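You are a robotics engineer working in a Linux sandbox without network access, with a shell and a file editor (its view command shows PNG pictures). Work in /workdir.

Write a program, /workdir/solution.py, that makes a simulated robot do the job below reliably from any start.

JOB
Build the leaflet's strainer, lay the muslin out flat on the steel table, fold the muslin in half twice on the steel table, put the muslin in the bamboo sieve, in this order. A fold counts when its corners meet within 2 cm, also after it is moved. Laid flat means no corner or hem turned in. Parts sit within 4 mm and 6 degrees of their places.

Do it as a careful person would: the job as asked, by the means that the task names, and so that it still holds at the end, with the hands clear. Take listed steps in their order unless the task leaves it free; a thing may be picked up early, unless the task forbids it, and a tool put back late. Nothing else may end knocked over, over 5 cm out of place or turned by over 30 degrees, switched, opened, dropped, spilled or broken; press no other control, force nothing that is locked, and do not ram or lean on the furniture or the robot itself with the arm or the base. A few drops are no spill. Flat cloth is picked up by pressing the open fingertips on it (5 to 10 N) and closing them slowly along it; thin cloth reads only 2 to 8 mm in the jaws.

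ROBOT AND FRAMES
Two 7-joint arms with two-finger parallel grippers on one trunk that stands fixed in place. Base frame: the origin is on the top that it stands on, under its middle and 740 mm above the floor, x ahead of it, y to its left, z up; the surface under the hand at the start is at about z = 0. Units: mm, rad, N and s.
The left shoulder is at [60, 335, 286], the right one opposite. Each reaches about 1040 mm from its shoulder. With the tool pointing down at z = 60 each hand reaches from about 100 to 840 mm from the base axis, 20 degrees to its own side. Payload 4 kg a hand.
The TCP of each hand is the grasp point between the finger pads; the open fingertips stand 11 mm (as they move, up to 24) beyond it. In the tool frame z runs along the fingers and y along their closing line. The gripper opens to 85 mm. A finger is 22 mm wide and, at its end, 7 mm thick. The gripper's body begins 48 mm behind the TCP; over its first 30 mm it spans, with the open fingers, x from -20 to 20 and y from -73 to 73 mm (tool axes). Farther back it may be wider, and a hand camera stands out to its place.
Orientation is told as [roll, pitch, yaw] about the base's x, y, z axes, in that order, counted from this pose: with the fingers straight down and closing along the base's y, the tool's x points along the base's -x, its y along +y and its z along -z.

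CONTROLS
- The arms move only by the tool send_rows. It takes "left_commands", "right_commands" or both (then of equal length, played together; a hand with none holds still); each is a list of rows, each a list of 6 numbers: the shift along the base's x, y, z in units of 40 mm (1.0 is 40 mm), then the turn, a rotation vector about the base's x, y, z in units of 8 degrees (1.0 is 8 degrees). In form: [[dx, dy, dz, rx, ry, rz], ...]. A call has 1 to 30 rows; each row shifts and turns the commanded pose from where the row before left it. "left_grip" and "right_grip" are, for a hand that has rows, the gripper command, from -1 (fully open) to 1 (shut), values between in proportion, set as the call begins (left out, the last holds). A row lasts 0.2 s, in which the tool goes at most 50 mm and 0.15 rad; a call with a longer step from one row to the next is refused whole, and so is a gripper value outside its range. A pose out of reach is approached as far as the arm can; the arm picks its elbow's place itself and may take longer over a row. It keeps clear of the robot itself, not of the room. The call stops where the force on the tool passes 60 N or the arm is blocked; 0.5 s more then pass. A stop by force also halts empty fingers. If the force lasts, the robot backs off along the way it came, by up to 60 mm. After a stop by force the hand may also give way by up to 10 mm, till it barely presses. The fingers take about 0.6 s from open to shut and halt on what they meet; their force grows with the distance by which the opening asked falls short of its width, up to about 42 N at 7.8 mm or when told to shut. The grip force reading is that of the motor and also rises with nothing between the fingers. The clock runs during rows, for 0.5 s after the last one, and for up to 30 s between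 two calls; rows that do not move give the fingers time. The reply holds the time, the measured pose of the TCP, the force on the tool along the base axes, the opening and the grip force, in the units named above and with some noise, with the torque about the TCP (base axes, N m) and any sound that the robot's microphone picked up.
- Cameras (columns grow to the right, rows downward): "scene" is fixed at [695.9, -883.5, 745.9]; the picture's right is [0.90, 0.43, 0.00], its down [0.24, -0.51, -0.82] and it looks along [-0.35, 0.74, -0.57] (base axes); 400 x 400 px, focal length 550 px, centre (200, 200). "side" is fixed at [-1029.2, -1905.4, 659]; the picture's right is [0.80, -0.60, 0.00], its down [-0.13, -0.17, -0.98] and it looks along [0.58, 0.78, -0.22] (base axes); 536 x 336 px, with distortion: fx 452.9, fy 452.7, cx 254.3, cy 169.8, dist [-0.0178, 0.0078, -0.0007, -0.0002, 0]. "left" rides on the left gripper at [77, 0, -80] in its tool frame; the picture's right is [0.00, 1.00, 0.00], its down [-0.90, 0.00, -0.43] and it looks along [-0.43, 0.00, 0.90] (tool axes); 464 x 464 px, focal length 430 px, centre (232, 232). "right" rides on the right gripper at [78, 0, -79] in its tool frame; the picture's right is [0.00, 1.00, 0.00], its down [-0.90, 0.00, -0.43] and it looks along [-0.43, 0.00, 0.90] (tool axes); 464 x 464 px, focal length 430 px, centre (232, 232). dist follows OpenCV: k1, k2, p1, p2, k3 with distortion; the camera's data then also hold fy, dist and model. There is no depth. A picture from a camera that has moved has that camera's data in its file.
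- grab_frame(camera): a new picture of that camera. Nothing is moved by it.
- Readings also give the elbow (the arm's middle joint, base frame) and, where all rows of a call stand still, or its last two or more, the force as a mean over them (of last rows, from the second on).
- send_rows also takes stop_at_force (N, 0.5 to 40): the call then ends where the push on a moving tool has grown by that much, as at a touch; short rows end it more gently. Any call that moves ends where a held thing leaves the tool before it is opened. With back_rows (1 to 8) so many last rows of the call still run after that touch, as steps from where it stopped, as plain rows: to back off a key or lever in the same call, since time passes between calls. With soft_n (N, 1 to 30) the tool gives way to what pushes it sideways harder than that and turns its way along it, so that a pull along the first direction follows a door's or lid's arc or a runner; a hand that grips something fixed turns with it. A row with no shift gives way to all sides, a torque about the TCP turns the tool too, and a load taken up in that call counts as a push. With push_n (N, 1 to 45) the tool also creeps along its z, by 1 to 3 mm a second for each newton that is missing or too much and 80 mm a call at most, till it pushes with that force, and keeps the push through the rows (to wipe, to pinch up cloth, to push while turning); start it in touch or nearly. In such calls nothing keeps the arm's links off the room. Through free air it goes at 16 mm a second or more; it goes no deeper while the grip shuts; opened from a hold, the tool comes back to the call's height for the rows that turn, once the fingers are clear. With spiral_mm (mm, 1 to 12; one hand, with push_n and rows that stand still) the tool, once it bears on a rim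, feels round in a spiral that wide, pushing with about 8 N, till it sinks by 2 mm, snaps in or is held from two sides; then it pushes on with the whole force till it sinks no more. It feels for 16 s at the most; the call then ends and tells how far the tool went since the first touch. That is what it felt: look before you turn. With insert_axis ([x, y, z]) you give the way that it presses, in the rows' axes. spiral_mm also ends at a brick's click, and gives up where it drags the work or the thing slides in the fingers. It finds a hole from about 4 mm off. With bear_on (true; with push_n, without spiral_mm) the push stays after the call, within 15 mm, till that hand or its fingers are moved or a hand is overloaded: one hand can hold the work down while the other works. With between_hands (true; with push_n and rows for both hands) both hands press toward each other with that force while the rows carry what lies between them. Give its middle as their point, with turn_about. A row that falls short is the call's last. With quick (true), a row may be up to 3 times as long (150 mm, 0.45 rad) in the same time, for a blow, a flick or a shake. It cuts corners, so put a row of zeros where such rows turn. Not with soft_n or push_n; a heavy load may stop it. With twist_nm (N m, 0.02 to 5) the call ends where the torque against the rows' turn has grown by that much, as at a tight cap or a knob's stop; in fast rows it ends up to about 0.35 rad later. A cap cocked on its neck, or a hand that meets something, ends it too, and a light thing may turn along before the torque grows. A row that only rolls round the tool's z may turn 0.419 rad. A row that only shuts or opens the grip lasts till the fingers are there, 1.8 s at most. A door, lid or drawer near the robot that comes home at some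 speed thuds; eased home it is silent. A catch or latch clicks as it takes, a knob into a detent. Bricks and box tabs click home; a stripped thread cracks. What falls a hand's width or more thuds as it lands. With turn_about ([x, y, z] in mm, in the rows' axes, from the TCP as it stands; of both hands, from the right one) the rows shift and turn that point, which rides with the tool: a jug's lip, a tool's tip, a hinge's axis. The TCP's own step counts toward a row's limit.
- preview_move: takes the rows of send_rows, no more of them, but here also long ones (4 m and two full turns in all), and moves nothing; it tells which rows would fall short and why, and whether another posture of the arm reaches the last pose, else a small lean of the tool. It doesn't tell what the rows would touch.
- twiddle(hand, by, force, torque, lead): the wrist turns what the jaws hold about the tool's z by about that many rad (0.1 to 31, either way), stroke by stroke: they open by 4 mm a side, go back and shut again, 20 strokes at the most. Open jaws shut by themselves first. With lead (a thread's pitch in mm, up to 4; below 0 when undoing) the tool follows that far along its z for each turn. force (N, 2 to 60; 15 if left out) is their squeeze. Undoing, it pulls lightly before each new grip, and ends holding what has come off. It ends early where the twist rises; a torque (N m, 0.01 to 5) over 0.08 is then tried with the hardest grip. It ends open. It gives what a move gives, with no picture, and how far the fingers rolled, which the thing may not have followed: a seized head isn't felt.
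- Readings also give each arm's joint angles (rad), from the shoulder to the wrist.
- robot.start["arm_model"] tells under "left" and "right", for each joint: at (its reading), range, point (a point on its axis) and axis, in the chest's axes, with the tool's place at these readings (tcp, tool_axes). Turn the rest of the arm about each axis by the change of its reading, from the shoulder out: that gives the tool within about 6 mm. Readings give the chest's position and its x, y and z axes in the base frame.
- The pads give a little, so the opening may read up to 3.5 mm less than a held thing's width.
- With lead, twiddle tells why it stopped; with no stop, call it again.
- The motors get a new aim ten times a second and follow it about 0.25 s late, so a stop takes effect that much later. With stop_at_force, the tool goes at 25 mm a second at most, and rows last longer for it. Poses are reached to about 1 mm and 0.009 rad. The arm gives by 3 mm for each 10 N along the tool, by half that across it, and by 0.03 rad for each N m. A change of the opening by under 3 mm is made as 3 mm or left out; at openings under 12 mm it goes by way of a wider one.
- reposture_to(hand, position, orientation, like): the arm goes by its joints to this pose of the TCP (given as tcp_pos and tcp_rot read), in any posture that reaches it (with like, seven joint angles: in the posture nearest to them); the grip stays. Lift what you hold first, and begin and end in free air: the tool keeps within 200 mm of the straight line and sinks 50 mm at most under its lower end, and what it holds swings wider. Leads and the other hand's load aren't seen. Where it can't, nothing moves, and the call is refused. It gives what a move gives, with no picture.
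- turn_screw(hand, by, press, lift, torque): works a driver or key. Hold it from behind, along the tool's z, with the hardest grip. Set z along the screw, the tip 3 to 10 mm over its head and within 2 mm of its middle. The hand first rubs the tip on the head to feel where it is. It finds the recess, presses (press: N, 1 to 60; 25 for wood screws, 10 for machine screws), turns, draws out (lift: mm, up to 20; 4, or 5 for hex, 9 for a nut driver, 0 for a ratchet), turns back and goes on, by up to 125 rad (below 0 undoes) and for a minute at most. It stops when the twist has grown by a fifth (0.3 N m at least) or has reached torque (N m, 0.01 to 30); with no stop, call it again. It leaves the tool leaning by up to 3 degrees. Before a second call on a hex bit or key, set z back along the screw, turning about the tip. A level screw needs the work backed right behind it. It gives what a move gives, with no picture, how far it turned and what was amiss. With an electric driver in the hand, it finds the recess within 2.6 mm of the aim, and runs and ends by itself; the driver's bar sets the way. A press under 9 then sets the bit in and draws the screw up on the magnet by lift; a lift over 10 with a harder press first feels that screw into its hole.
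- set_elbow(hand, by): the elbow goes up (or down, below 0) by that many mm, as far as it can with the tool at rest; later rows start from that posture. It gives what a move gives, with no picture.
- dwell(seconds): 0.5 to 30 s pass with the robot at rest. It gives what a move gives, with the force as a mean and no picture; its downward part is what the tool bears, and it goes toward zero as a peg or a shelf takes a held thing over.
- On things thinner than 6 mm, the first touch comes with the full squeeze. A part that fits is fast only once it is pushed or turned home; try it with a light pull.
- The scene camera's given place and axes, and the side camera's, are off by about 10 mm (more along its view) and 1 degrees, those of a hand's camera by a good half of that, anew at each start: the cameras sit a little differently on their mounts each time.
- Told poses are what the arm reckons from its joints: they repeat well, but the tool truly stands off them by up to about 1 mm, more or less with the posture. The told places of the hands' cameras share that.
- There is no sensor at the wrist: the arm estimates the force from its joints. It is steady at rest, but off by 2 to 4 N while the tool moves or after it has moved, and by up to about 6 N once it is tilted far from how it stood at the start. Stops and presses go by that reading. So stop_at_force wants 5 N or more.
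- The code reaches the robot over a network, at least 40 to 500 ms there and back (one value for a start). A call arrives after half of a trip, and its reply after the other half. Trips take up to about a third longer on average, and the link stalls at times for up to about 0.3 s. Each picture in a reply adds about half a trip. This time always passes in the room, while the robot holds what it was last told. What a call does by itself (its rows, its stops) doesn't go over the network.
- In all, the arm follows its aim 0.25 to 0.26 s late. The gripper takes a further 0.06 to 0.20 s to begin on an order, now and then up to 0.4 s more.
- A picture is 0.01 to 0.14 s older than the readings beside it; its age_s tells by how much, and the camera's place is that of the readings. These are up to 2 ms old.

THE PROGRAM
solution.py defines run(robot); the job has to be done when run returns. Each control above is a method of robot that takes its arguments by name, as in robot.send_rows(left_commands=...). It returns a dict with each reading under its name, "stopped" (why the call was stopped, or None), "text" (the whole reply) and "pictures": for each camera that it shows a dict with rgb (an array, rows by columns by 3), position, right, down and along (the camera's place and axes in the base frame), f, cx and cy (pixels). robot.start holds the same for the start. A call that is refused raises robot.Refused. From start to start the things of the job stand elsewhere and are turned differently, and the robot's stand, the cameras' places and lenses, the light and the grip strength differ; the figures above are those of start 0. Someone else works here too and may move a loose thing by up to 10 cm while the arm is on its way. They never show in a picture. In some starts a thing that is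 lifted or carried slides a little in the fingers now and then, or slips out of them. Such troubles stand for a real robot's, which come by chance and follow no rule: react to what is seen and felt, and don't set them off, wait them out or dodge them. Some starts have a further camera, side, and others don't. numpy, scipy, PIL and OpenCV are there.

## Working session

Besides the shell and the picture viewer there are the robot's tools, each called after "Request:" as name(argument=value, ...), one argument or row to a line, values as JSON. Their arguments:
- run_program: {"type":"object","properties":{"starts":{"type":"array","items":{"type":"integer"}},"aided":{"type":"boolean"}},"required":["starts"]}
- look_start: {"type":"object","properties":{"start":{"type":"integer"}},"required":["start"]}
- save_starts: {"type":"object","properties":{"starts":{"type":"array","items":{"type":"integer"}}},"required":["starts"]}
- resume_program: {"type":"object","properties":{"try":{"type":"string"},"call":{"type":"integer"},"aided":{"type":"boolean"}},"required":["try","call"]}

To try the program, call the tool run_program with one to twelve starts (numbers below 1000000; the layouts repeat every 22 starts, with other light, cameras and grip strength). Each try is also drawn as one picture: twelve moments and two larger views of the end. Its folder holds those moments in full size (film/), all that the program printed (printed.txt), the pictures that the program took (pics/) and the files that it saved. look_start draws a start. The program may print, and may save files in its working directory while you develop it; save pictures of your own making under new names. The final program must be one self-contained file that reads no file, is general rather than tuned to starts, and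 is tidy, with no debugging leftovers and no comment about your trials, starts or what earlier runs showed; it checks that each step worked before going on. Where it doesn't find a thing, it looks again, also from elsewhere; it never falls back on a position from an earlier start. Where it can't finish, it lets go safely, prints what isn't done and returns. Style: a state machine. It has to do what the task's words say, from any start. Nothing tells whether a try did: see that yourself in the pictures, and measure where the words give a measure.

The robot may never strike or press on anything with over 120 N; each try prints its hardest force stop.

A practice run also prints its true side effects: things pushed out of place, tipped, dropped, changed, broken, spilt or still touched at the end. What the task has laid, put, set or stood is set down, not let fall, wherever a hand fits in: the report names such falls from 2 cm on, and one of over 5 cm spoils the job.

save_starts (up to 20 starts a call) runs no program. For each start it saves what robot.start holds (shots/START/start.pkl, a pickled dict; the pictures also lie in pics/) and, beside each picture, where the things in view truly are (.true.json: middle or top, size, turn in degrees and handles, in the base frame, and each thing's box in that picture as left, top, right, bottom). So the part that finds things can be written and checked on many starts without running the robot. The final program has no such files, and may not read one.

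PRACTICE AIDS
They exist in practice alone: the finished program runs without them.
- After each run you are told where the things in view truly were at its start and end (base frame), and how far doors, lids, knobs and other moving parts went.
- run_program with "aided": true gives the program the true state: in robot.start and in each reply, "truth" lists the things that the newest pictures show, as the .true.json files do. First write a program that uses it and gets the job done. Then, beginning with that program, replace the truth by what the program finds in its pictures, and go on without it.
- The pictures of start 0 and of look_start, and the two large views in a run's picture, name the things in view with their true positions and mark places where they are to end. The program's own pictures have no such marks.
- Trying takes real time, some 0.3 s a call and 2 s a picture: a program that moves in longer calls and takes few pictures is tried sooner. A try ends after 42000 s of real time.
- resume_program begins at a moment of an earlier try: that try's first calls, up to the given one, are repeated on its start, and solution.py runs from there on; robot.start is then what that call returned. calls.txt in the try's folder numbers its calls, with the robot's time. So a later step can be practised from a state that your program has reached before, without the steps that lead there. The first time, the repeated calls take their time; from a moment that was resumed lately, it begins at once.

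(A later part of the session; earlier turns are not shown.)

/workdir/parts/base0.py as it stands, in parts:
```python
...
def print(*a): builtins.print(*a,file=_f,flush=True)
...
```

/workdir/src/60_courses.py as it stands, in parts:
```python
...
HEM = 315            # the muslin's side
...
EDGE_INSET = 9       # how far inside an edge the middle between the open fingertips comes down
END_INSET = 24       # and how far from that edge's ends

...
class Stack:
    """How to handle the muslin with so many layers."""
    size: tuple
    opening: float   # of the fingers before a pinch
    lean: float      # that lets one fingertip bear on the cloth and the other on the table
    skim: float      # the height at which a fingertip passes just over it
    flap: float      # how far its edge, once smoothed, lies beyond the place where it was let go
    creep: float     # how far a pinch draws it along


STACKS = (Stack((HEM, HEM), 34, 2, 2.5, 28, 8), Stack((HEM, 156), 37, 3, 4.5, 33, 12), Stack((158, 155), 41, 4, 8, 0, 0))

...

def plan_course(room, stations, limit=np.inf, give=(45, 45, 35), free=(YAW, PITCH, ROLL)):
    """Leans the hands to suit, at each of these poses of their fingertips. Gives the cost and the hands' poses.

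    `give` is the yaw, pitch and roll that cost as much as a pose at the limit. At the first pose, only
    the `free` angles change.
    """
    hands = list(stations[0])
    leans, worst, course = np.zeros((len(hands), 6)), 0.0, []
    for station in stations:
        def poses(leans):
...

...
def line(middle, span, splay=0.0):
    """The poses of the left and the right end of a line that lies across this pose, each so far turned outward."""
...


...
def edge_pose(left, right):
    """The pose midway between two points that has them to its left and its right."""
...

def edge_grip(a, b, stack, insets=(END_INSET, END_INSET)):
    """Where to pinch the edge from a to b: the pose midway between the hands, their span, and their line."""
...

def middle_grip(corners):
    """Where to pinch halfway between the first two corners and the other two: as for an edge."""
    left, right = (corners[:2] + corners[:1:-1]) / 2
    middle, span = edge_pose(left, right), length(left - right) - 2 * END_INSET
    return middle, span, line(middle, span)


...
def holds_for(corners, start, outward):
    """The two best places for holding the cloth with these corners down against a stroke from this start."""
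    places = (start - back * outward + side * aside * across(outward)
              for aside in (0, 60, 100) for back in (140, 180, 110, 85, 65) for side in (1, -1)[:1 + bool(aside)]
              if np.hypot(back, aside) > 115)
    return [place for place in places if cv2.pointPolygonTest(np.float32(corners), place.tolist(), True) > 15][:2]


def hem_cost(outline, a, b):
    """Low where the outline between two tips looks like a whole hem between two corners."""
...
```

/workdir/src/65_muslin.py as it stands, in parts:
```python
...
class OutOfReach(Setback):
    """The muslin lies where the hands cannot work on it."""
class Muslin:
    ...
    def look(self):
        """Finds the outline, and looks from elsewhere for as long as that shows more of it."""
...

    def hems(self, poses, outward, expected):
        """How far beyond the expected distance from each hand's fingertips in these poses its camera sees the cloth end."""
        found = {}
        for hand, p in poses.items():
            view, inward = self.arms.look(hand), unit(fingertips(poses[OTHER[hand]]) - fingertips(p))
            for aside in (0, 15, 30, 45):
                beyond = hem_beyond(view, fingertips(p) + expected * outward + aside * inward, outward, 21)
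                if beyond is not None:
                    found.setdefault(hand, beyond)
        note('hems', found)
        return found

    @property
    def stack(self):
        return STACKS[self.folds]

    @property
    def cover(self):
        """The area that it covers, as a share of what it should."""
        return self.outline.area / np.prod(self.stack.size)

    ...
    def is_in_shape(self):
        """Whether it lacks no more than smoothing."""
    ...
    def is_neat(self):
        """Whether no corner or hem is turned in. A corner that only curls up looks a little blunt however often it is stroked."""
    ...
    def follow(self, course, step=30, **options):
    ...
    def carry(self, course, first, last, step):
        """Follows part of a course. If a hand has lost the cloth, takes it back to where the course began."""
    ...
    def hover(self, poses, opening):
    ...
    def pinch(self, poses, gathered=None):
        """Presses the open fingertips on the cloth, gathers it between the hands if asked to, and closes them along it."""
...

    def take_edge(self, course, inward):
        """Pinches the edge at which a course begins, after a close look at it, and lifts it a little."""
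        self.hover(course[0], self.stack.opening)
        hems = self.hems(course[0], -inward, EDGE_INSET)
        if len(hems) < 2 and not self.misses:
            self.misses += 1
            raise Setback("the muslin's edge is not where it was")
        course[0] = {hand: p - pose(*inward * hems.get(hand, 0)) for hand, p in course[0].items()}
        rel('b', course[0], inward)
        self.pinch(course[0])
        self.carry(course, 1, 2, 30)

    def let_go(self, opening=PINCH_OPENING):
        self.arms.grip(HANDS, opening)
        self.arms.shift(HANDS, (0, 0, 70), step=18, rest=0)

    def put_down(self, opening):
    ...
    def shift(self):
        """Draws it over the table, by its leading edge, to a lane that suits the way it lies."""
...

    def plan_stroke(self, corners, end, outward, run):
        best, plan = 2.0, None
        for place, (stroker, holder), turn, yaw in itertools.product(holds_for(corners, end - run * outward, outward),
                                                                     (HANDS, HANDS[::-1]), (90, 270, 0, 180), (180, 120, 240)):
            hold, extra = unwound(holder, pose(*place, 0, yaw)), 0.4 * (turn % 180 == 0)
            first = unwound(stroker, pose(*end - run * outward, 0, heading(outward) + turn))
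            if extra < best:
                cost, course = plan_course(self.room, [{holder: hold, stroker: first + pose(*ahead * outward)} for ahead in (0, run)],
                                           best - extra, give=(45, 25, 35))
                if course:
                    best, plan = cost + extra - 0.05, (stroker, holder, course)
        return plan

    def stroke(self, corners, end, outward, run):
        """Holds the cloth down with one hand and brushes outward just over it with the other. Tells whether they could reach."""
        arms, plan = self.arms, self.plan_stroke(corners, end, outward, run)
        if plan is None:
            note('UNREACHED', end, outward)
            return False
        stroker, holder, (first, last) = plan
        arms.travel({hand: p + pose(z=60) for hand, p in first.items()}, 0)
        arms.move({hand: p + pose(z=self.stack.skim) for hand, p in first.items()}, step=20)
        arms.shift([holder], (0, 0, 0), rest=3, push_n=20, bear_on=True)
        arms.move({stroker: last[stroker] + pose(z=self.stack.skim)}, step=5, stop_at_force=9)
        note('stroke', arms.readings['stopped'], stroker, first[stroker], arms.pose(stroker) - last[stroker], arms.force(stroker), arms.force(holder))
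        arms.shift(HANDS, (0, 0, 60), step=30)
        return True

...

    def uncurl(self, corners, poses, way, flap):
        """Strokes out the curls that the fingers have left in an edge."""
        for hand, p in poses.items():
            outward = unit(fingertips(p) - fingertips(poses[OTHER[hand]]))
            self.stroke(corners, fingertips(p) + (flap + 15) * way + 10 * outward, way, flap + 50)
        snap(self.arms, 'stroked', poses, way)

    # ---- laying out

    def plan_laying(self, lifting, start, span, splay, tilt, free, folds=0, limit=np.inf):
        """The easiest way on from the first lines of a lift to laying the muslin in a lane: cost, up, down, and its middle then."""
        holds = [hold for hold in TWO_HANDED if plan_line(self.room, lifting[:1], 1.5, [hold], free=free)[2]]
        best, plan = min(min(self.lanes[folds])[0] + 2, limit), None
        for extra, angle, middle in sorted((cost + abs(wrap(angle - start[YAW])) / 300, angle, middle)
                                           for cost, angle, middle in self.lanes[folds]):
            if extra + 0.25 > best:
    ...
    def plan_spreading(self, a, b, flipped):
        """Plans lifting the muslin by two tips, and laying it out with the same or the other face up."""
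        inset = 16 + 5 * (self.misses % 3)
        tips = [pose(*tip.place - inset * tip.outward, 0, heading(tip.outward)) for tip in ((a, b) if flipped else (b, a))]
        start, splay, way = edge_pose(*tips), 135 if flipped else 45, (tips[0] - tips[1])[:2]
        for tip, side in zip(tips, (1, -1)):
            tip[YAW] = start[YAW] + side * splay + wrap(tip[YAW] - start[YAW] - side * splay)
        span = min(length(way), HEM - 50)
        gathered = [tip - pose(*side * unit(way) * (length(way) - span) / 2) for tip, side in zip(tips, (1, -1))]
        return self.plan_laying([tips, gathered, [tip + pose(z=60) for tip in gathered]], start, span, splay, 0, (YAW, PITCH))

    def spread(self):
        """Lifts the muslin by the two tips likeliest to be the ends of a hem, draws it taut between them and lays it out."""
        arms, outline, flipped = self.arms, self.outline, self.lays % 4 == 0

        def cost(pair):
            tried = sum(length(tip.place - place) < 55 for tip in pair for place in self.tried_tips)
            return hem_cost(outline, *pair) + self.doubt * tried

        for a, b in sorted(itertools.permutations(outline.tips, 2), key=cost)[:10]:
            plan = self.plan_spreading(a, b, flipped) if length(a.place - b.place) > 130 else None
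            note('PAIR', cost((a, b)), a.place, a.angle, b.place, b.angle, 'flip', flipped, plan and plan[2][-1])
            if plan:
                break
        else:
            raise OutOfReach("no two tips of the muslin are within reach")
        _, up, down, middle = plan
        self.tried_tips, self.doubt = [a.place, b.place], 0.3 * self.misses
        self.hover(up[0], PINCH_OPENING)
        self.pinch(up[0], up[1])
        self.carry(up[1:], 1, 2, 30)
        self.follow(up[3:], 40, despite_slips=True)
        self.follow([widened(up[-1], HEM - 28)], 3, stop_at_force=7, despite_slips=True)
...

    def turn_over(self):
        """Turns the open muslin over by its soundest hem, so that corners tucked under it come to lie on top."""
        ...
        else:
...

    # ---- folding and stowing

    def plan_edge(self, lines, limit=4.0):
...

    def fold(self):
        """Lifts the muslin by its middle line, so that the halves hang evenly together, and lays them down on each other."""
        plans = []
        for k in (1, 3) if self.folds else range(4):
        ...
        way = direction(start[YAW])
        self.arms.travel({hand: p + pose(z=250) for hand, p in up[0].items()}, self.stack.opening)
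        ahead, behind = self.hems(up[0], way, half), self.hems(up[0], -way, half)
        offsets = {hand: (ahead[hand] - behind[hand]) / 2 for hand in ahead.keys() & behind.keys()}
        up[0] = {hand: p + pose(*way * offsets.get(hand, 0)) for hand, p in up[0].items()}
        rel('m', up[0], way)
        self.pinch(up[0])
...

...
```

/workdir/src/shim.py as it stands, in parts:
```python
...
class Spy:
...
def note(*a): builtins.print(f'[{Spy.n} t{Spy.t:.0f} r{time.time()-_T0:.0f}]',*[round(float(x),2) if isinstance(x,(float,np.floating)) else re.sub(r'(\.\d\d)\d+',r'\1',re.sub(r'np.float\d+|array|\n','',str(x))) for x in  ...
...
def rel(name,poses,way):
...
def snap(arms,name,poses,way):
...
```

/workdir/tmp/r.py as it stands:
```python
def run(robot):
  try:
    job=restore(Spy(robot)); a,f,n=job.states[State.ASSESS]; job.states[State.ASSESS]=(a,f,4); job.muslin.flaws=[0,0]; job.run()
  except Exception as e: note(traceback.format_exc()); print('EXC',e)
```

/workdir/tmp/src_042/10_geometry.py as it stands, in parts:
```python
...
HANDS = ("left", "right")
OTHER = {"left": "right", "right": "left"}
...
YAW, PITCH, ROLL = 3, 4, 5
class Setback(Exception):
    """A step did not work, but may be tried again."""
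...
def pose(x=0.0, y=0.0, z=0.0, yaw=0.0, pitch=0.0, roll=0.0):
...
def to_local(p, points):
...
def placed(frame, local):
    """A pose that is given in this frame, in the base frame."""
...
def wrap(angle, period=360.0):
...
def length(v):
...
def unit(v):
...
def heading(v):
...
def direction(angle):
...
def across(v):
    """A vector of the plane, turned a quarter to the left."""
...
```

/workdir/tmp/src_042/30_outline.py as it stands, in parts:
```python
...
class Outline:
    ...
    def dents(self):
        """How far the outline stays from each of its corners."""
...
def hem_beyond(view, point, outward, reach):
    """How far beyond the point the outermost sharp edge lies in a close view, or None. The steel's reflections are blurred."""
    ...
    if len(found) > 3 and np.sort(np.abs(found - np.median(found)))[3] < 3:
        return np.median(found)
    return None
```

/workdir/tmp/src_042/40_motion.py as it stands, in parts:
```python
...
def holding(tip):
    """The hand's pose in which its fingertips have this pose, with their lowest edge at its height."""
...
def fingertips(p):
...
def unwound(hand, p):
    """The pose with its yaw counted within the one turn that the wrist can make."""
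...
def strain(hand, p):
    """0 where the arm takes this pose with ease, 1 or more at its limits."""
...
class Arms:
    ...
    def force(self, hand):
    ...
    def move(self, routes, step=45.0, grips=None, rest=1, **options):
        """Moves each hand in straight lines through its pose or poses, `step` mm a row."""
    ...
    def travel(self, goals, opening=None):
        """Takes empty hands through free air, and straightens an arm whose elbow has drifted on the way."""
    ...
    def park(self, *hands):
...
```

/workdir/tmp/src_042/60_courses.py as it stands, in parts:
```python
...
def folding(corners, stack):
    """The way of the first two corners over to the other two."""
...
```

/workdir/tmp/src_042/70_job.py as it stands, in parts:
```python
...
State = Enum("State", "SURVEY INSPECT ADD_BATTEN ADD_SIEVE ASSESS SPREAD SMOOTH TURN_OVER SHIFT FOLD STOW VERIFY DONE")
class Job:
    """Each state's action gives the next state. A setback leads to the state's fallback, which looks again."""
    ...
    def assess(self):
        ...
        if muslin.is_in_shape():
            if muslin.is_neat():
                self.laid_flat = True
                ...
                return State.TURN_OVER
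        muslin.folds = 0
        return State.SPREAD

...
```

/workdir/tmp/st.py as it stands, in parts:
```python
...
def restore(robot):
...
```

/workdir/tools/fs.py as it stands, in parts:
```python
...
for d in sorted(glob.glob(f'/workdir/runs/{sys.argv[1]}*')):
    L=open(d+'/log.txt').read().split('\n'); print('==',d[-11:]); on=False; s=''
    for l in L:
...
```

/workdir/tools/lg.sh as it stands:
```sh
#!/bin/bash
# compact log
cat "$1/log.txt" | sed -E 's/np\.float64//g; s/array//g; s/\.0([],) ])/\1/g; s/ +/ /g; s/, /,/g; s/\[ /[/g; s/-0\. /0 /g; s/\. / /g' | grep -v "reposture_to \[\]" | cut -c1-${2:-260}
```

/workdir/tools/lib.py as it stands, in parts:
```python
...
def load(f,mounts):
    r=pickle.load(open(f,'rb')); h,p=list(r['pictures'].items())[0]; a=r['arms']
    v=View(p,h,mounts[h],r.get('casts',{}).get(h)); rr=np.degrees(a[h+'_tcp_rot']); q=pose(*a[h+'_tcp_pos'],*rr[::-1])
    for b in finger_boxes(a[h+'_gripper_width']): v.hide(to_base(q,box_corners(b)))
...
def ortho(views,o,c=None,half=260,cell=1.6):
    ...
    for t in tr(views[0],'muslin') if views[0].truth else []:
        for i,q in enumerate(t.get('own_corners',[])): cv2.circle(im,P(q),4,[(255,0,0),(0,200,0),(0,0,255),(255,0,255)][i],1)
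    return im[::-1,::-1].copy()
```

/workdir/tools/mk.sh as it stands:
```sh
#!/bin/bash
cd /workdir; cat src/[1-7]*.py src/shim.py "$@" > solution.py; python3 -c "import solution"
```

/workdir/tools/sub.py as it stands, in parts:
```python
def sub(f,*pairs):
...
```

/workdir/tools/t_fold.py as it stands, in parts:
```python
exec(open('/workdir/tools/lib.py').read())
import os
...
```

```bash
cd /workdir; cat > tmp/q.py <<'E'
exec(open('/workdir/tools/lib.py').read())
import os
def C(d,n):
    r=pickle.load(open(f'{d}/p{n:03d}.pkl','rb')); a=r['arms']
    F=[fingertips(pose(*a[h+'_tcp_pos'],*np.degrees(a[h+'_tcp_rot'])[::-1])) for h in HANDS]
    return np.array([t['own_corners'] for t in r['truth'] if t['name']=='muslin'][0]),np.array(F)
for d in sorted(glob.glob('runs/042_*')):
    L=open(d+'/log.txt').read().split('\n'); N=lambda l:int(l[1:].split()[0])
    for i,l in enumerate(L):
        if '] FOLD 0' in l:
            h=[N(m) for m in L[i:i+12] if '] hems' in m or '] up ' in m]
            if len(h)<3: continue
            (c0,f0),(c1,f1),(c2,f2)=[C(d,n) for n in h[:3]]
            o=unit(f0[0]-f0[1]); w=across(o); w*=np.sign(w@(c0[:,:2].mean(0)-f0[0])); A=np.array([[*w,0],[*o,0],[0,0,1]]).T
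            m=np.append(f0.mean(0),0); c0,c1,c2=[(c-m)@A for c in (c0,c1,c2)]
            k=sorted(range(4),key=lambda k:(c0[k,0]<100,-c0[k,1])); r=lambda v:np.round(v).astype(int).tolist()
            print(d[-2:],'bottom',*[f'{j}{r(c0[j])}+{r((c1-c0)[j,:2])}+{r((c2-c1)[j,:2])}'.replace(' ','') for j in k[:2]],'top',*[f'{j}{r(c0[j])}>{r(c1[j,1:])}>{r(c2[j])}'.replace(' ','') for j in k[2:]],'hands',r((f0-m[:2])@o),r((f2-m[:2])@o))
E
python3 tmp/q.py
```

```text
46 bottom 1[285,147,21]+[-13,-1]+[10,3] 0[304,-158,3]+[-13,0]+[0,0] top 2[-6,155,7]>[146,50]>[279,146,25] 3[-8,-156,4]>[-146,53]>[272,-149,11] hands [132, -132] [122, -130]
49 bottom 3[297,158,12]+[-10,-10]+[13,-1] 2[301,-149,2]+[-23,-10]+[0,-2] top 0[-11,158,6]>[152,56]>[291,151,19] 1[-5,-148,19]>[-133,73]>[292,-145,1] hands [131, -131] [133, -126]
50 bottom 1[293,148,22]+[-12,-1]+[13,1] 0[294,-112,1]+[-12,-3]+[-3,0] top 2[-8,158,2]>[151,49]>[285,157,15] 3[-7,-150,17]>[-122,73]>[278,-143,1] hands [133, -133] [133, -120]
50 bottom 3[289,152,16]+[-13,-4]+[0,-1] 0[302,-156,9]+[-13,-3]+[4,-1] top 2[-14,151,4]>[149,47]>[270,151,18] 1[-1,-148,19]>[-144,71]>[293,-147,2] hands [132, -132] [130, -131]
51 bottom 2[306,146,1]+[-20,13]+[8,-2] 3[294,-164,1]+[-8,14]+[1,0] top 1[-4,153,1]>[136,44]>[268,132,22] 0[-8,-154,3]>[-152,53]>[271,-156,14] hands [131, -131] [125, -134]
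52 bottom 0[303,149,1]+[-20,5]+[12,0] 3[303,-158,3]+[-11,5]+[5,-1] top 1[-5,149,8]>[137,58]>[292,135,12] 2[-9,-154,9]>[-157,53]>[279,-161,13] hands [132, -132] [126, -135]
53 bottom 1[297,150,7]+[-15,0]+[12,2] 0[296,-157,5]+[-8,0]+[2,-2] top 2[-9,145,9]>[143,65]>[295,152,9] 3[-1,-155,12]>[-133,55]>[277,-133,18] hands [132, -132] [130, -125]
54 bottom 1[295,158,17]+[-15,-1]+[7,4] 0[295,-143,1]+[-18,0]+[-1,-3] top 2[-9,149,2]>[159,51]>[279,159,16] 3[-11,-150,16]>[-121,72]>[282,-136,6] hands [128, -128] [140, -115]
55 bottom 0[305,149,5]+[-16,1]+[-4,1] 3[297,-161,12]+[-4,3]+[9,0] top 1[-2,147,13]>[138,46]>[275,141,16] 2[-12,-151,12]>[-149,66]>[303,-148,12] hands [129, -129] [122, -134]
56 bottom 1[292,150,1]+[-14,1]+[11,1] 2[302,-152,1]+[-10,1]+[9,0] top 0[-13,151,1]>[155,54]>[284,154,14] 3[-8,-151,1]>[-143,51]>[280,-148,21] hands [132, -132] [133, -129]
57 bottom 3[297,153,11]+[-13,0]+[8,0] 2[298,-153,7]+[-14,1]+[-1,0] top 0[-5,147,3]>[151,55]>[281,149,19] 1[-7,-151,15]>[-138,68]>[282,-148,8] hands [131, -131] [130, -129]
58 bottom 2[283,161,10]+[-13,5]+[6,2] 1[295,-142,21]+[-17,4]+[11,3] top 3[-14,154,9]>[153,60]>[262,156,32] 0[-12,-154,1]>[-139,66]>[240,-144,14] hands [133, -133] [136, -128]
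58 bottom 1[289,150,4]+[-23,10]+[12,-7] 0[303,-153,1]+[-9,12]+[9,0] top 2[-10,149,9]>[145,58]>[289,149,11] 3[-4,-155,3]>[-146,48]>[278,-144,14] hands [130, -130] [133, -124]
```

```bash
cd /workdir; cat > tmp/q.py <<'E'
exec(open('/workdir/tools/lib.py').read())
import os
for d in sorted(glob.glob('runs/042_*')):
    L=open(d+'/log.txt').read().split('\n'); N=lambda l:int(l[1:].split()[0])
    for i,l in enumerate(L):
        if '] FOLD 1' in l:
            h=[N(m) for m in L[i:i+12] if '] hems' in m or '] up ' in m]; o=[]
            for n in h[:2]:
                r=pickle.load(open(f'{d}/p{n:03d}.pkl','rb')); a=r['arms']; C=np.array([t['own_corners'] for t in r['truth'] if t['name']=='muslin'][0])
                P={h:pose(*a[h+'_tcp_pos'],*np.degrees(a[h+'_tcp_rot'])[::-1]) for h in HANDS}
                if not o:
                    hh=min(HANDS,key=lambda h:length(C[:,:2]-fingertips(P[h])).min()); k=np.argsort(length(C[:,:2]-fingertips(P[hh])))[:2]; o=[1]
            print(d[-2:],hh,[m.split('] ',1)[1] for m in L[i:i+6] if 'pinched' in m or 'rel b' in m],[a[h+'_gripper_width'] for h in HANDS],k,np.round(to_local(P[hh],C[k])+[0,0,24]).astype(int).tolist())
E
python3 tmp/q.py
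```

```text
46 left ['rel b l1(-9,14,17) l2(-6,12,25)', 'pinched [2.3, 4.4]'] [2.3, 3.6] [2 1] [[-2, 0, 19], [-16, 0, 10]]
49 left ['rel b l0(-7,15,19) l3(-3,24,10)', 'pinched [2.3, 2.0]'] [2.3, 2.0] [0 3] [[-8, -1, 14], [-12, -1, 16]]
50 left ['rel b l1(0,13,22) l2(-9,3,15)', 'pinched [2.0, 2.0]'] [2.0, 2.0] [2 1] [[9, 0, 14], [-1, 0, 20]]
50 right ['rel b r0(-9,22,7) r1(4,22,2)', 'pinched [2.3, 2.0]'] [2.3, 1.7] [1 0] [[-12, -2, 5], [74, -86, -16]]
51 left ['rel b l0(-9,7,14) l3(-3,23,1)', 'pinched [2.1, 2.8]'] [2.1, 2.3] [0 3] [[-2, 0, 14], [43, 61, -90]]
52 left ['rel b l0(-9,25,1) l1(9,21,12)', 'pinched [2.8, 2.5]'] [2.8, 2.5] [1 0] [[-11, 0, 20], [-27, -1, 10]]
53 left ['rel b l1(-5,20,2) l2(-5,21,8)', 'pinched [7.2, 1.5]'] [2.0, 1.5] [1 2] [[-5, -1, 0], [-10, 0, 19]]
54 left ['rel b l1(-9,24,11) l2(-7,16,16)', 'pinched [2.5, 1.6]'] [2.5, 1.6] [2 1] [[-5, -1, 20], [-12, -1, 19]]
55 left ['rel b l0(-10,24,5) l1(-1,13,16)', 'pinched [1.9, 3.1]'] [1.9, 3.1] [1 0] [[-18, 0, 23], [-21, -1, 13]]
56 right ['rel b r2(-6,21,1) r3(1,3,10)', 'pinched [1.9, 1.9]'] [1.9, 1.9] [3 2] [[-5, 0, 13], [-18, 1, 6]]
57 left ['rel b l0(-1,9,19) l3(-6,19,9)', 'pinched [2.4, 5.5]'] [2.4, 1.9] [0 3] [[6, 0, 15], [-7, 0, 17]]
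58 right ['rel b r0(-10,26,1) r3(-11,28,12)', 'pinched [2.4, 2.4]'] [2.4, 2.4] [0 3] [[22, -1, 5], [26, -4, 17]]
```

```bash
cd /workdir; cat > tmp/e.py <<'E'
exec(open('/workdir/tools/sub.py').read())
sub('60_courses.py',('''def middle_grip(''','''def folding(corners):
    """The way of the first two corners over to the other two."""
    a, b, c, d = corners
    start, span, grip = edge_grip(a, b, STACKS[0], (V['fi'], V['fi']))
    end = placed(edge_pose(d, c), pose(-FLAP - CREEP))
    way = pose(*(end - start)[:3], wrap(end[YAW] - start[YAW]))
    arc = ((0.04, 24, 0), (0.25, 76, 0), (0.48, 100, 0), (0.68, 86, 0), (0.88, 45, 5), (1, 10, 25))
    return [grip] + [line(start + share * way + pose(z=z, pitch=tilt), span) for share, z, tilt in arc]


def halved(corners):
    """The corners once the first two lie on the other two, beginning with the crease's ends."""
    a, b, c, d = corners
    return np.array([(a + d) / 2, (b + c) / 2, c, d]) - CREEP * unit(d - a)


def middle_grip('''),
('''    flap: float      # how far its edge, once smoothed, lies beyond the place where it was let go
    creep: float     # how far a pinch draws it along
''',''),
('2, 2.5, 28, 8), Stack((HEM, 156), 37, 3, 4.5, 33, 12), Stack((158, 155), 41, 4, 8, 0, 0))','2, 2.5), Stack((HEM, 156), 37, 3, 4.5), Stack((158, 155), 41, 4, 8))'),
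('''END_INSET = 24 ''','''FLAP = 33            # how far a hem, once smoothed, lies beyond the place where it was let go
CREEP = 13           # how far a pinch at a hem draws the cloth along
END_INSET = 24 '''),
('''for aside in (0, 60, 100) for back in (140, 180, 110, 85, 65) for side in (1, -1)[:1 + bool(aside)]
              if np.hypot(back, aside) > 115)
    return [place for place in places if cv2.pointPolygonTest(np.float32(corners), place.tolist(), True) > 15][:2]''',
'''for aside in (0, 40, 70, 100) for back in (140, 180, 110, 85, 60, 35) for side in (1, -1)[:1 + bool(aside)]
              if np.hypot(back, aside) > 80)
    return [place for place in places if cv2.pointPolygonTest(np.float32(corners), place.tolist(), True) > 20][:5]'''),
('The two best places','The best places'))
s=open('/workdir/src/65_muslin.py').read()
def rep(a,b,new):
    global s
    i=s.index(a); j=s.index(b,i); s=s[:i]+new+s[j:]
rep('    def hems(','    @property','''    def edges(self, poses, way, ahead, aside=np.nan):
        """How much farther than expected each hand's camera sees the cloth end, ahead of its fingertips in these poses
        and beside them. Not a number where it sees no edge."""
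        found = []
        for hand in HANDS:
            view, tips = self.arms.look(hand), fingertips(poses[hand])
            outward = unit(tips - fingertips(poses[OTHER[hand]]))
            found.append([edge_beyond(view, tips + ahead * way, np.sign(ahead) * way, -outward),
                          edge_beyond(view, tips + aside * outward + 20 * way, outward, way) if aside > 0 else np.nan])
        note('hems', np.array(found).ravel())
        return np.transpose(found)

''')
rep('    def take_edge(','    def let_go(','''    def take_edge(self, course, inward, inset=np.nan):
        """Pinches the edge at which a course begins, after a close look at it, and lifts it a little. Gives the cloth's offset to the left hand's side."""
        self.hover(course[0], self.stack.opening)
        hems, sides = self.edges(course[0], inward, -EDGE_INSET, inset)
        if np.isnan(hems).any() and not self.misses:
            self.misses += 1
            raise Setback("the muslin's edge is not where it was")
        course[0] = moved(course[0], -inward, np.nan_to_num(hems))
        rel('b', course[0], inward)
        self.pinch(course[0])
        self.carry(course, 1, 2, 30)
        return offset(sides)

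''')
rep('    def plan_stroke(','    def stroke(','''    def plan_stroke(self, corners, end, outward, run):
        best, plan, start = 2.0, None, end - run * outward
        for rank, place in enumerate(holds_for(corners, start, outward)):
            for turn, (stroker, holder), yaw in itertools.product((90, 270, 0, 180), (HANDS, HANDS[::-1]),
                                                                  (heading(start - place), 180, 120, 240)):
                hold, first = unwound(holder, pose(*place, 0, yaw)), unwound(stroker, pose(*start, 0, heading(outward) + turn))
                extra = 0.15 * rank + 0.4 * (turn % 180 == 0)
                if extra < best:
                    stations = [{holder: hold, stroker: first + pose(*ahead * outward)} for ahead in (0, run)]
                    cost, course = plan_course(self.room, stations, best - extra, give=(45, 25, 35))
                    if course:
                        best, plan = cost + extra - 0.05, (stroker, holder, course)
        return plan

''')
rep('    def uncurl(','    # ---- laying','''    def uncurl(self, corners, poses, way, run):
        """Strokes out the curls that the fingers have left in a hem."""
        for hand, p in poses.items():
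            outward = unit(fingertips(p) - fingertips(poses[OTHER[hand]]))
            self.stroke(corners, fingertips(p) + (FLAP + 15) * way + 10 * outward, way, run)
        snap(self.arms, 'stroked', poses, way)

''')
rep('    def turn_over(','    # ---- folding','''    def plan_turning(self, a, b):
        start, span, grip = edge_grip(a, b, self.stack, (V['ti'], V['ti']))
        plan = self.plan_laying([grip, line(start + pose(z=60), span - 2)], start, span - 2, 0, 20, (PITCH,))
        note('PAIR', 0, a, 0, b, 0, 'TURN', plan and plan[2][-1])
        return plan and (direction(start[YAW]), *plan[1:])

    def sound_hems(self):
        """The ends of the hems that lie straight and open, the soundest first."""
        outline = self.outline
        if self.is_in_shape():
            return sorted(((outline.corners[k - 1], outline.corners[k], outline.dents[[k - 1, k]].max()) for k in range(4)), key=lambda h: h[2])
        hems = [(a.place, b.place, hem_cost(outline, a, b)) for a, b in itertools.permutations(outline.tips, 2)]
        note('hemcosts', sorted(round(h[2], 2) for h in hems)[:3])
        return sorted((hem for hem in hems if hem[2] < 0.75 and length(hem[0] - hem[1]) > HEM - 45
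                       and all(length(end - tip) > 55 for end in hem[:2] for tip in self.tried_tips)), key=lambda h: h[2])

    def turn_over(self):
        """Lays the muslin out by a hem with the other face up, so that corners tucked under it come to lie on top."""
        plan = next(filter(None, (self.plan_turning(a, b) for a, b, _ in self.sound_hems())), None)
        if plan is None:
            if not self.is_in_shape():
                return self.spread()
            raise OutOfReach("no hem of the muslin is within reach")
        inward, up, down, middle = plan
        self.take_edge(up, inward)
        self.follow(up[2:], 40, despite_slips=True)
        self.follow(down, despite_slips=True)
        self.put_down(48)
        self.place, self.lays, self.turned = middle, self.lays + 1, True
        self.tried_tips = [fingertips(p) for p in down[-1].values()]
        way = unit(np.mean(self.tried_tips, axis=0) - middle)
        snap(self.arms, 'up', down[-1], way)
        self.uncurl(middle + HEM / 2 ** 0.5 * direction(heading(way) + np.arange(45, 360, 90)).T, down[-1], way, 110)

''')
rep('    def fold(self):','        plans = []','''    def fold_over(self):
        """Lays one hem on the opposite one."""
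        options = [(*self.plan_edge(folding(corners)), corners) for corners in (np.roll(self.outline.corners, k, axis=0) for k in range(4))]
        _, course, corners = min(options, key=lambda option: option[0])
        note('FOLD', self.folds, [o[0] for o in options])
        if course is None:
            raise OutOfReach("the muslin's corners are out of reach")
        way, leftward = direction(edge_pose(*corners[:1:-1])[YAW]), unit(fingertips(course[-1]["left"]) - fingertips(course[-1]["right"]))
        held = self.take_edge(course, direction(edge_pose(*corners[:2])[YAW]), V['fi'])
        self.carry(course, 2, -2, 18)
        aside = offset(self.edges(course[-3], way, 60, V['fi'])[1]) - held
        course[-3:] = [moved(poses, leftward, [aside] * 2) for poses in course[-3:]]
        self.carry(course, -3, -1, 18)
        hems = self.edges(course[-1], way, FLAP)[0]
        down = moved(course[-1], way, np.nan_to_num(hems))
        self.follow([down], 10, despite_slips=True)
        self.put_down(30)
        self.folds, self.place = 1, halved(corners).mean(axis=0)
        snap(self.arms, 'up', down, way)
        self.uncurl(halved(corners), down, way, 80)

    def fold(self):
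        """Lifts the muslin by its middle line, so that the halves hang evenly together, and lays them down on each other."""
        if not self.folds:
            return self.fold_over()
''')
open('/workdir/src/65_muslin.py','w').write(s)
sub('65_muslin.py',('''        self.arms.travel({hand: p + pose(z=250) for hand, p in up[0].items()}, self.stack.opening)
        ahead, behind = self.hems(up[0], way, half), self.hems(up[0], -way, half)
        offsets = {hand: (ahead[hand] - behind[hand]) / 2 for hand in ahead.keys() & behind.keys()}
        up[0] = {hand: p + pose(*way * offsets.get(hand, 0)) for hand, p in up[0].items()}
''','''        self.hover(up[0], self.stack.opening)
        self.edges(up[0], way, 60, END_INSET)
'''),
('''        inset = 16 + 5 * (self.misses % 3)
        tips = [pose(*tip.place - inset * tip.outward, 0, heading(tip.outward)) for tip in ((a, b) if flipped else (b, a))]''',
'''        tips = [pose(*tip.place - (np.interp(tip.angle, (55, 80), (20, 42)) + 5 * (self.misses % 3)) * tip.outward, 0, heading(tip.outward))
                for tip in ((a, b) if flipped else (b, a))]'''),
('self.lays % 4 == 0',"V['F'] or self.lays > 0"))
sub('60_courses.py',('''def plan_course(''','''def moved(poses, way, distances):
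    """The two hands' poses, each moved so far along this way."""
    return {hand: poses[hand] + pose(*distance * way) for hand, distance in zip(HANDS, distances)}


def offset(sides):
    """How far to the left hand's side a cloth lies whose two side edges lie so much farther out than expected."""
    return np.nansum(sides * [1, -1]) / max(1, np.isfinite(sides).sum())


def plan_course('''))
sub('30_outline.py',('''        return np.median(found)
    return None
''','''        return np.median(found)
    return None


def edge_beyond(view, point, outward, along):
    """The same for a stretch of edge that leads away from the point, or not a number."""
    found = [beyond for step in (10, 25, 40) if (beyond := hem_beyond(view, point + step * along, outward, 21)) is not None]
    return np.median(found) if found else np.nan
'''))
sub('70_job.py',('''        muslin.folds = 0
        return State.SPREAD''','''        if muslin.folds and V.get('on'):
            return State.STOW if muslin.folds == 2 else State.FOLD
        muslin.folds = 0
        return State.TURN_OVER if muslin.cover > 0.5 and muslin.sound_hems() else State.SPREAD'''),
('            if muslin.is_neat():','            if muslin.is_neat() or muslin.folds and len(muslin.flaws) > 0:'))
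E
python3 tmp/e.py; cat >> src/shim.py <<'E'
V=dict(fi=24,ti=50,F=True,on=1)
E
cat > tmp/r_full.py <<'E'
def run(robot):
  try:
    k=int(np.sum(robot.start['pictures']['scene']['rgb'][::50,::50]))
    V.update(fi=(24,40)[k%2],ti=(45,60)[k//2%2],F=k//4%2==0); note('VAR',V)
    job=Job(Spy(robot)); a,f,n=job.states[State.ASSESS]; job.states[State.ASSESS]=(a,f,14); job.run()
  except Exception as e: note(traceback.format_exc()); print('EXC',e)
E
tools/mk.sh tmp/st.py tmp/r.py
```

```text
(no output)
```

Request:
resume_program(
  try="042_start56",
  call=159,
  aided=true,
)

```text
start 56: the program ran to its end; ended at 598 s after 100 calls; force stops 0; side effects: none; picture: runs/044_start56/film.png
truly, at the start (base frame, mm): sieve batten middle [495.0, 222.0, 13.0], turned -89.0 degrees; sieve batten middle [628.0, 295.0, 13.0], turned -80.0 degrees; bamboo sieve middle [269.0, 219.0, 21.0], turned -100.0 degrees; muslin middle [258.0, -27.0, 16.0], its own corners [[380.0, 12.0, 2.0], [315.0, 80.0, 2.0], [193.0, -60.0, 1.0], [263.0, -137.0, 1.0]], 27% lying open; steel table top [320.0, -4.0, 0.0], turned 90.0 degrees; bamboo sieve top [269.0, 219.0, 4.0], turned 80.0 degrees; strainer leaflet middle [602.0, -176.0, 133.0], turned -91.0 degrees; blue syrup pan middle [340.0, -320.0, 38.0], turned 0.0 degrees; light switch rocker middle [734.0, 200.0, 453.0], turned to 7.0 degrees (shut -7.0, open 7.0)
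truly, at the end (base frame, mm): sieve batten middle [339.0, -375.0, 79.0], turned 0.0 degrees; sieve batten middle [340.0, -265.0, 79.0], turned 0.0 degrees; bamboo sieve middle [340.0, -319.0, 104.0], turned -90.0 degrees; muslin middle [325.0, -2.0, 3.0], its own corners [[422.0, 42.0, 16.0], [414.0, 32.0, 2.0], [427.0, 31.0, 5.0], [423.0, 10.0, 6.0]], 26% lying open; steel table top [320.0, -4.0, 0.0], turned 90.0 degrees; bamboo sieve top [340.0, -319.0, 87.0], turned -180.0 degrees; blue syrup pan middle [340.0, -320.0, 38.0], turned 0.0 degrees; strainer leaflet middle [602.0, -176.0, 133.0], turned -91.0 degrees; light switch rocker middle [734.0, 200.0, 453.0], turned to 7.0 degrees (shut -7.0, open 7.0)
truly, parts that move: light switch rocker turns from -7 (shut) to 7 (open) degrees: 7 at the start, 7 to 7 on the way, 7 at the end
FOLD: stopped in row 5 (left hand): the held thing left the tool; the commanded pose is now the measured one
Not done: building the strainer, putting the muslin in the sieve.
```

```bash
cd /workdir; d=$(ls -d runs/* | tail -1); echo $d; tools/lg.sh $d 170 | grep -v "STATE\|pan\|\] pinch \|\] hang\|\] up"
```

```text
runs/044_start56
[3 t372 r13] LOOK 2 0.98 [314.8 308.1 311.8 315.5] [4.3 11.3 5.8 6.9] [337.2 179.6] [([[271,388,1],[537,238,1],[398,-30,1],[128,122,1]],9,0.98,[302,302,305,310,425,437])]
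[3 t372 r13] FLAT 0
[3 t372 r16] FOLD 0 [(1.04),(0.42),(0.26),inf]
[6 t380 r22] hems [1.5 nan 0 0 ]
[6 t380 r22] rel b l0(-11,18,1) r3(-6,20,1)
[9 t386 r32] pinched [2.9,1.7]
[13 t390 r52] hems [nan 1.5 nan 0.3]
[16 t392 r62] hems [-2.7 nan -1.5 nan]
[20 t397 r79] rel u l0(19,20,15) l1(27,15,1) r2(30,21,1) r3(8,5,27)
[24 t411 r108] stroke None left [473.6 270.7 25.7 61.9 6 6 ] [0.6 0.2 3 -0.1 0.1 -0.1] [-0.3 1.5 -0.1] [-2.9 -3.1 19.3]
[29 t427 r142] stroke None right [341.6 15.1 26.2 73.9 -6 12 ] [-0.4 0 5.2 0.3 -0.3 0 ] [0.2 1.8 2.2] [-1 2.6 19.2]
[31 t428 r145] stroked [([[538,253,14],[531,247,1],[385,-15,1],[383,-9,17]],18,0.5,[16,17,296,300,304,309])]
[31 t428 r145] rel s 0(36,159,14) 1(32,150,1) 2(26,-149,1) 3(21,-145,17)
[35 t437 r152] LOOK 2 0.49 [314.2 156.7 315.2 155.9] [5 8.4 5.8 1.4] [397.3 156.2] [([[538,253,14],[531,247,1],[385,-15,1],[383,-9,17]],18,0.5,[16,17,296,300,304,309])]
[35 t437 r152] FLAT 1
[35 t437 r153] FOLD 1 [(1.20)]
[39 t447 r160] hems [nan 3.6 nan 0.9]
[39 t447 r160] rel m 0(-155,71,14) 1(-146,68,1) 2(154,78,1) 3(149,73,17)
[42 t457 r206] pinched [8.9,6.5]
[43 t457 r207] rel p 0(-142,74,13) 1(-131,70,1) 2(139,78,1) 3(135,72,18)
[44 t458 r216] ! send_rows ['stopped in row 5 (left hand): the held thing left the tool; the commanded pose is now the measured one']
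[47 t463 r229] SETBACK stopped in row 5 (left hand): the held thing left the tool; the commanded pose is now the measured one
[52 t472 r235] LOOK 2 0.44 [266.6 156.3 291.8 158.2] [2.9 3 12.5 6.6] [399.5 160.4] [([[529,241,13],[519,235,1],[415,7,1],[414,13,17]],24,0.45,[17,17,246,251,255,261])]
[52 t472 r235] PASS 0
[57 t489 r273] stroke None right [435.9 88.1 24 334.3 0 0 ] [-0.1 -0.6 4.7 0.1 -0.5 0.4] [0.4 0.5 1.6] [-2.6 3.9 19.6]
[63 t506 r314] stroke None left [477.5 174.3 24 154.3 0 0 ] [-1.8 0 5.4 -0.1 0 0.1] [0.4 -0.2 0.1] [-4 -1.2 19.9]
[68 t520 r344] stroke None left [367.8 242.1 24 153.7 0 0 ] [-1.7 0.7 4 -0.4 0.1 0 ] [-0.1 0.7 -0.3] [-2.2 -2.1 21.1]
[73 t535 r374] stroke None left [442.8 284.7 25.7 57.5 6 -6 ] [-0.4 0 4.1 0.1 0 0.4] [-0.4 0.5 0.8] [-1 -5 20.2]
[78 t551 r405] stroke None right [312.6 130 24 333.7 0 0 ] [0.2 -1 4.8 0.1 0 0.2] [0.9 -0.7 2.2] [-3.2 0.6 20.2]
[82 t559 r412] LOOK 2 0.48 [311.2 157.2 301.9 157.2] [8.8 9.3 0.4 1.1] [398.2 150.6] [([[527,263,11],[517,251,1],[401,-19,1],[397,-19,12]],15,0.49,[12,19,294,296,309,311]
[82 t559 r412] FLAT 1
[82 t559 r413] FOLD 1 [(0.63)]
[86 t568 r420] hems [nan 4.8 nan -0.3]
[86 t568 r420] rel m 0(-157,68,11) 1(-142,64,1) 2(152,75,1) 3(154,72,12)
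[89 t574 r438] pinched [6.5,2.4]
[90 t574 r439] rel p 0(-142,70,11) 1(-128,65,1) 2(131,77,1) 3(130,76,12)
[93 t578 r461] rel h 0(-16,61,27) 1(-1,56,35) 2(3,69,30) 3(18,75,41)
[97 t585 r495] stroked [([[422,42,16],[414,32,2],[427,31,5],[423,10,6]],21,0.26,[13,16,19,21,24,34])]
[97 t585 r495] rel s 0(-144,59,16) 1(-132,57,2) 2(-137,69,5) 3(-117,76,6)
```

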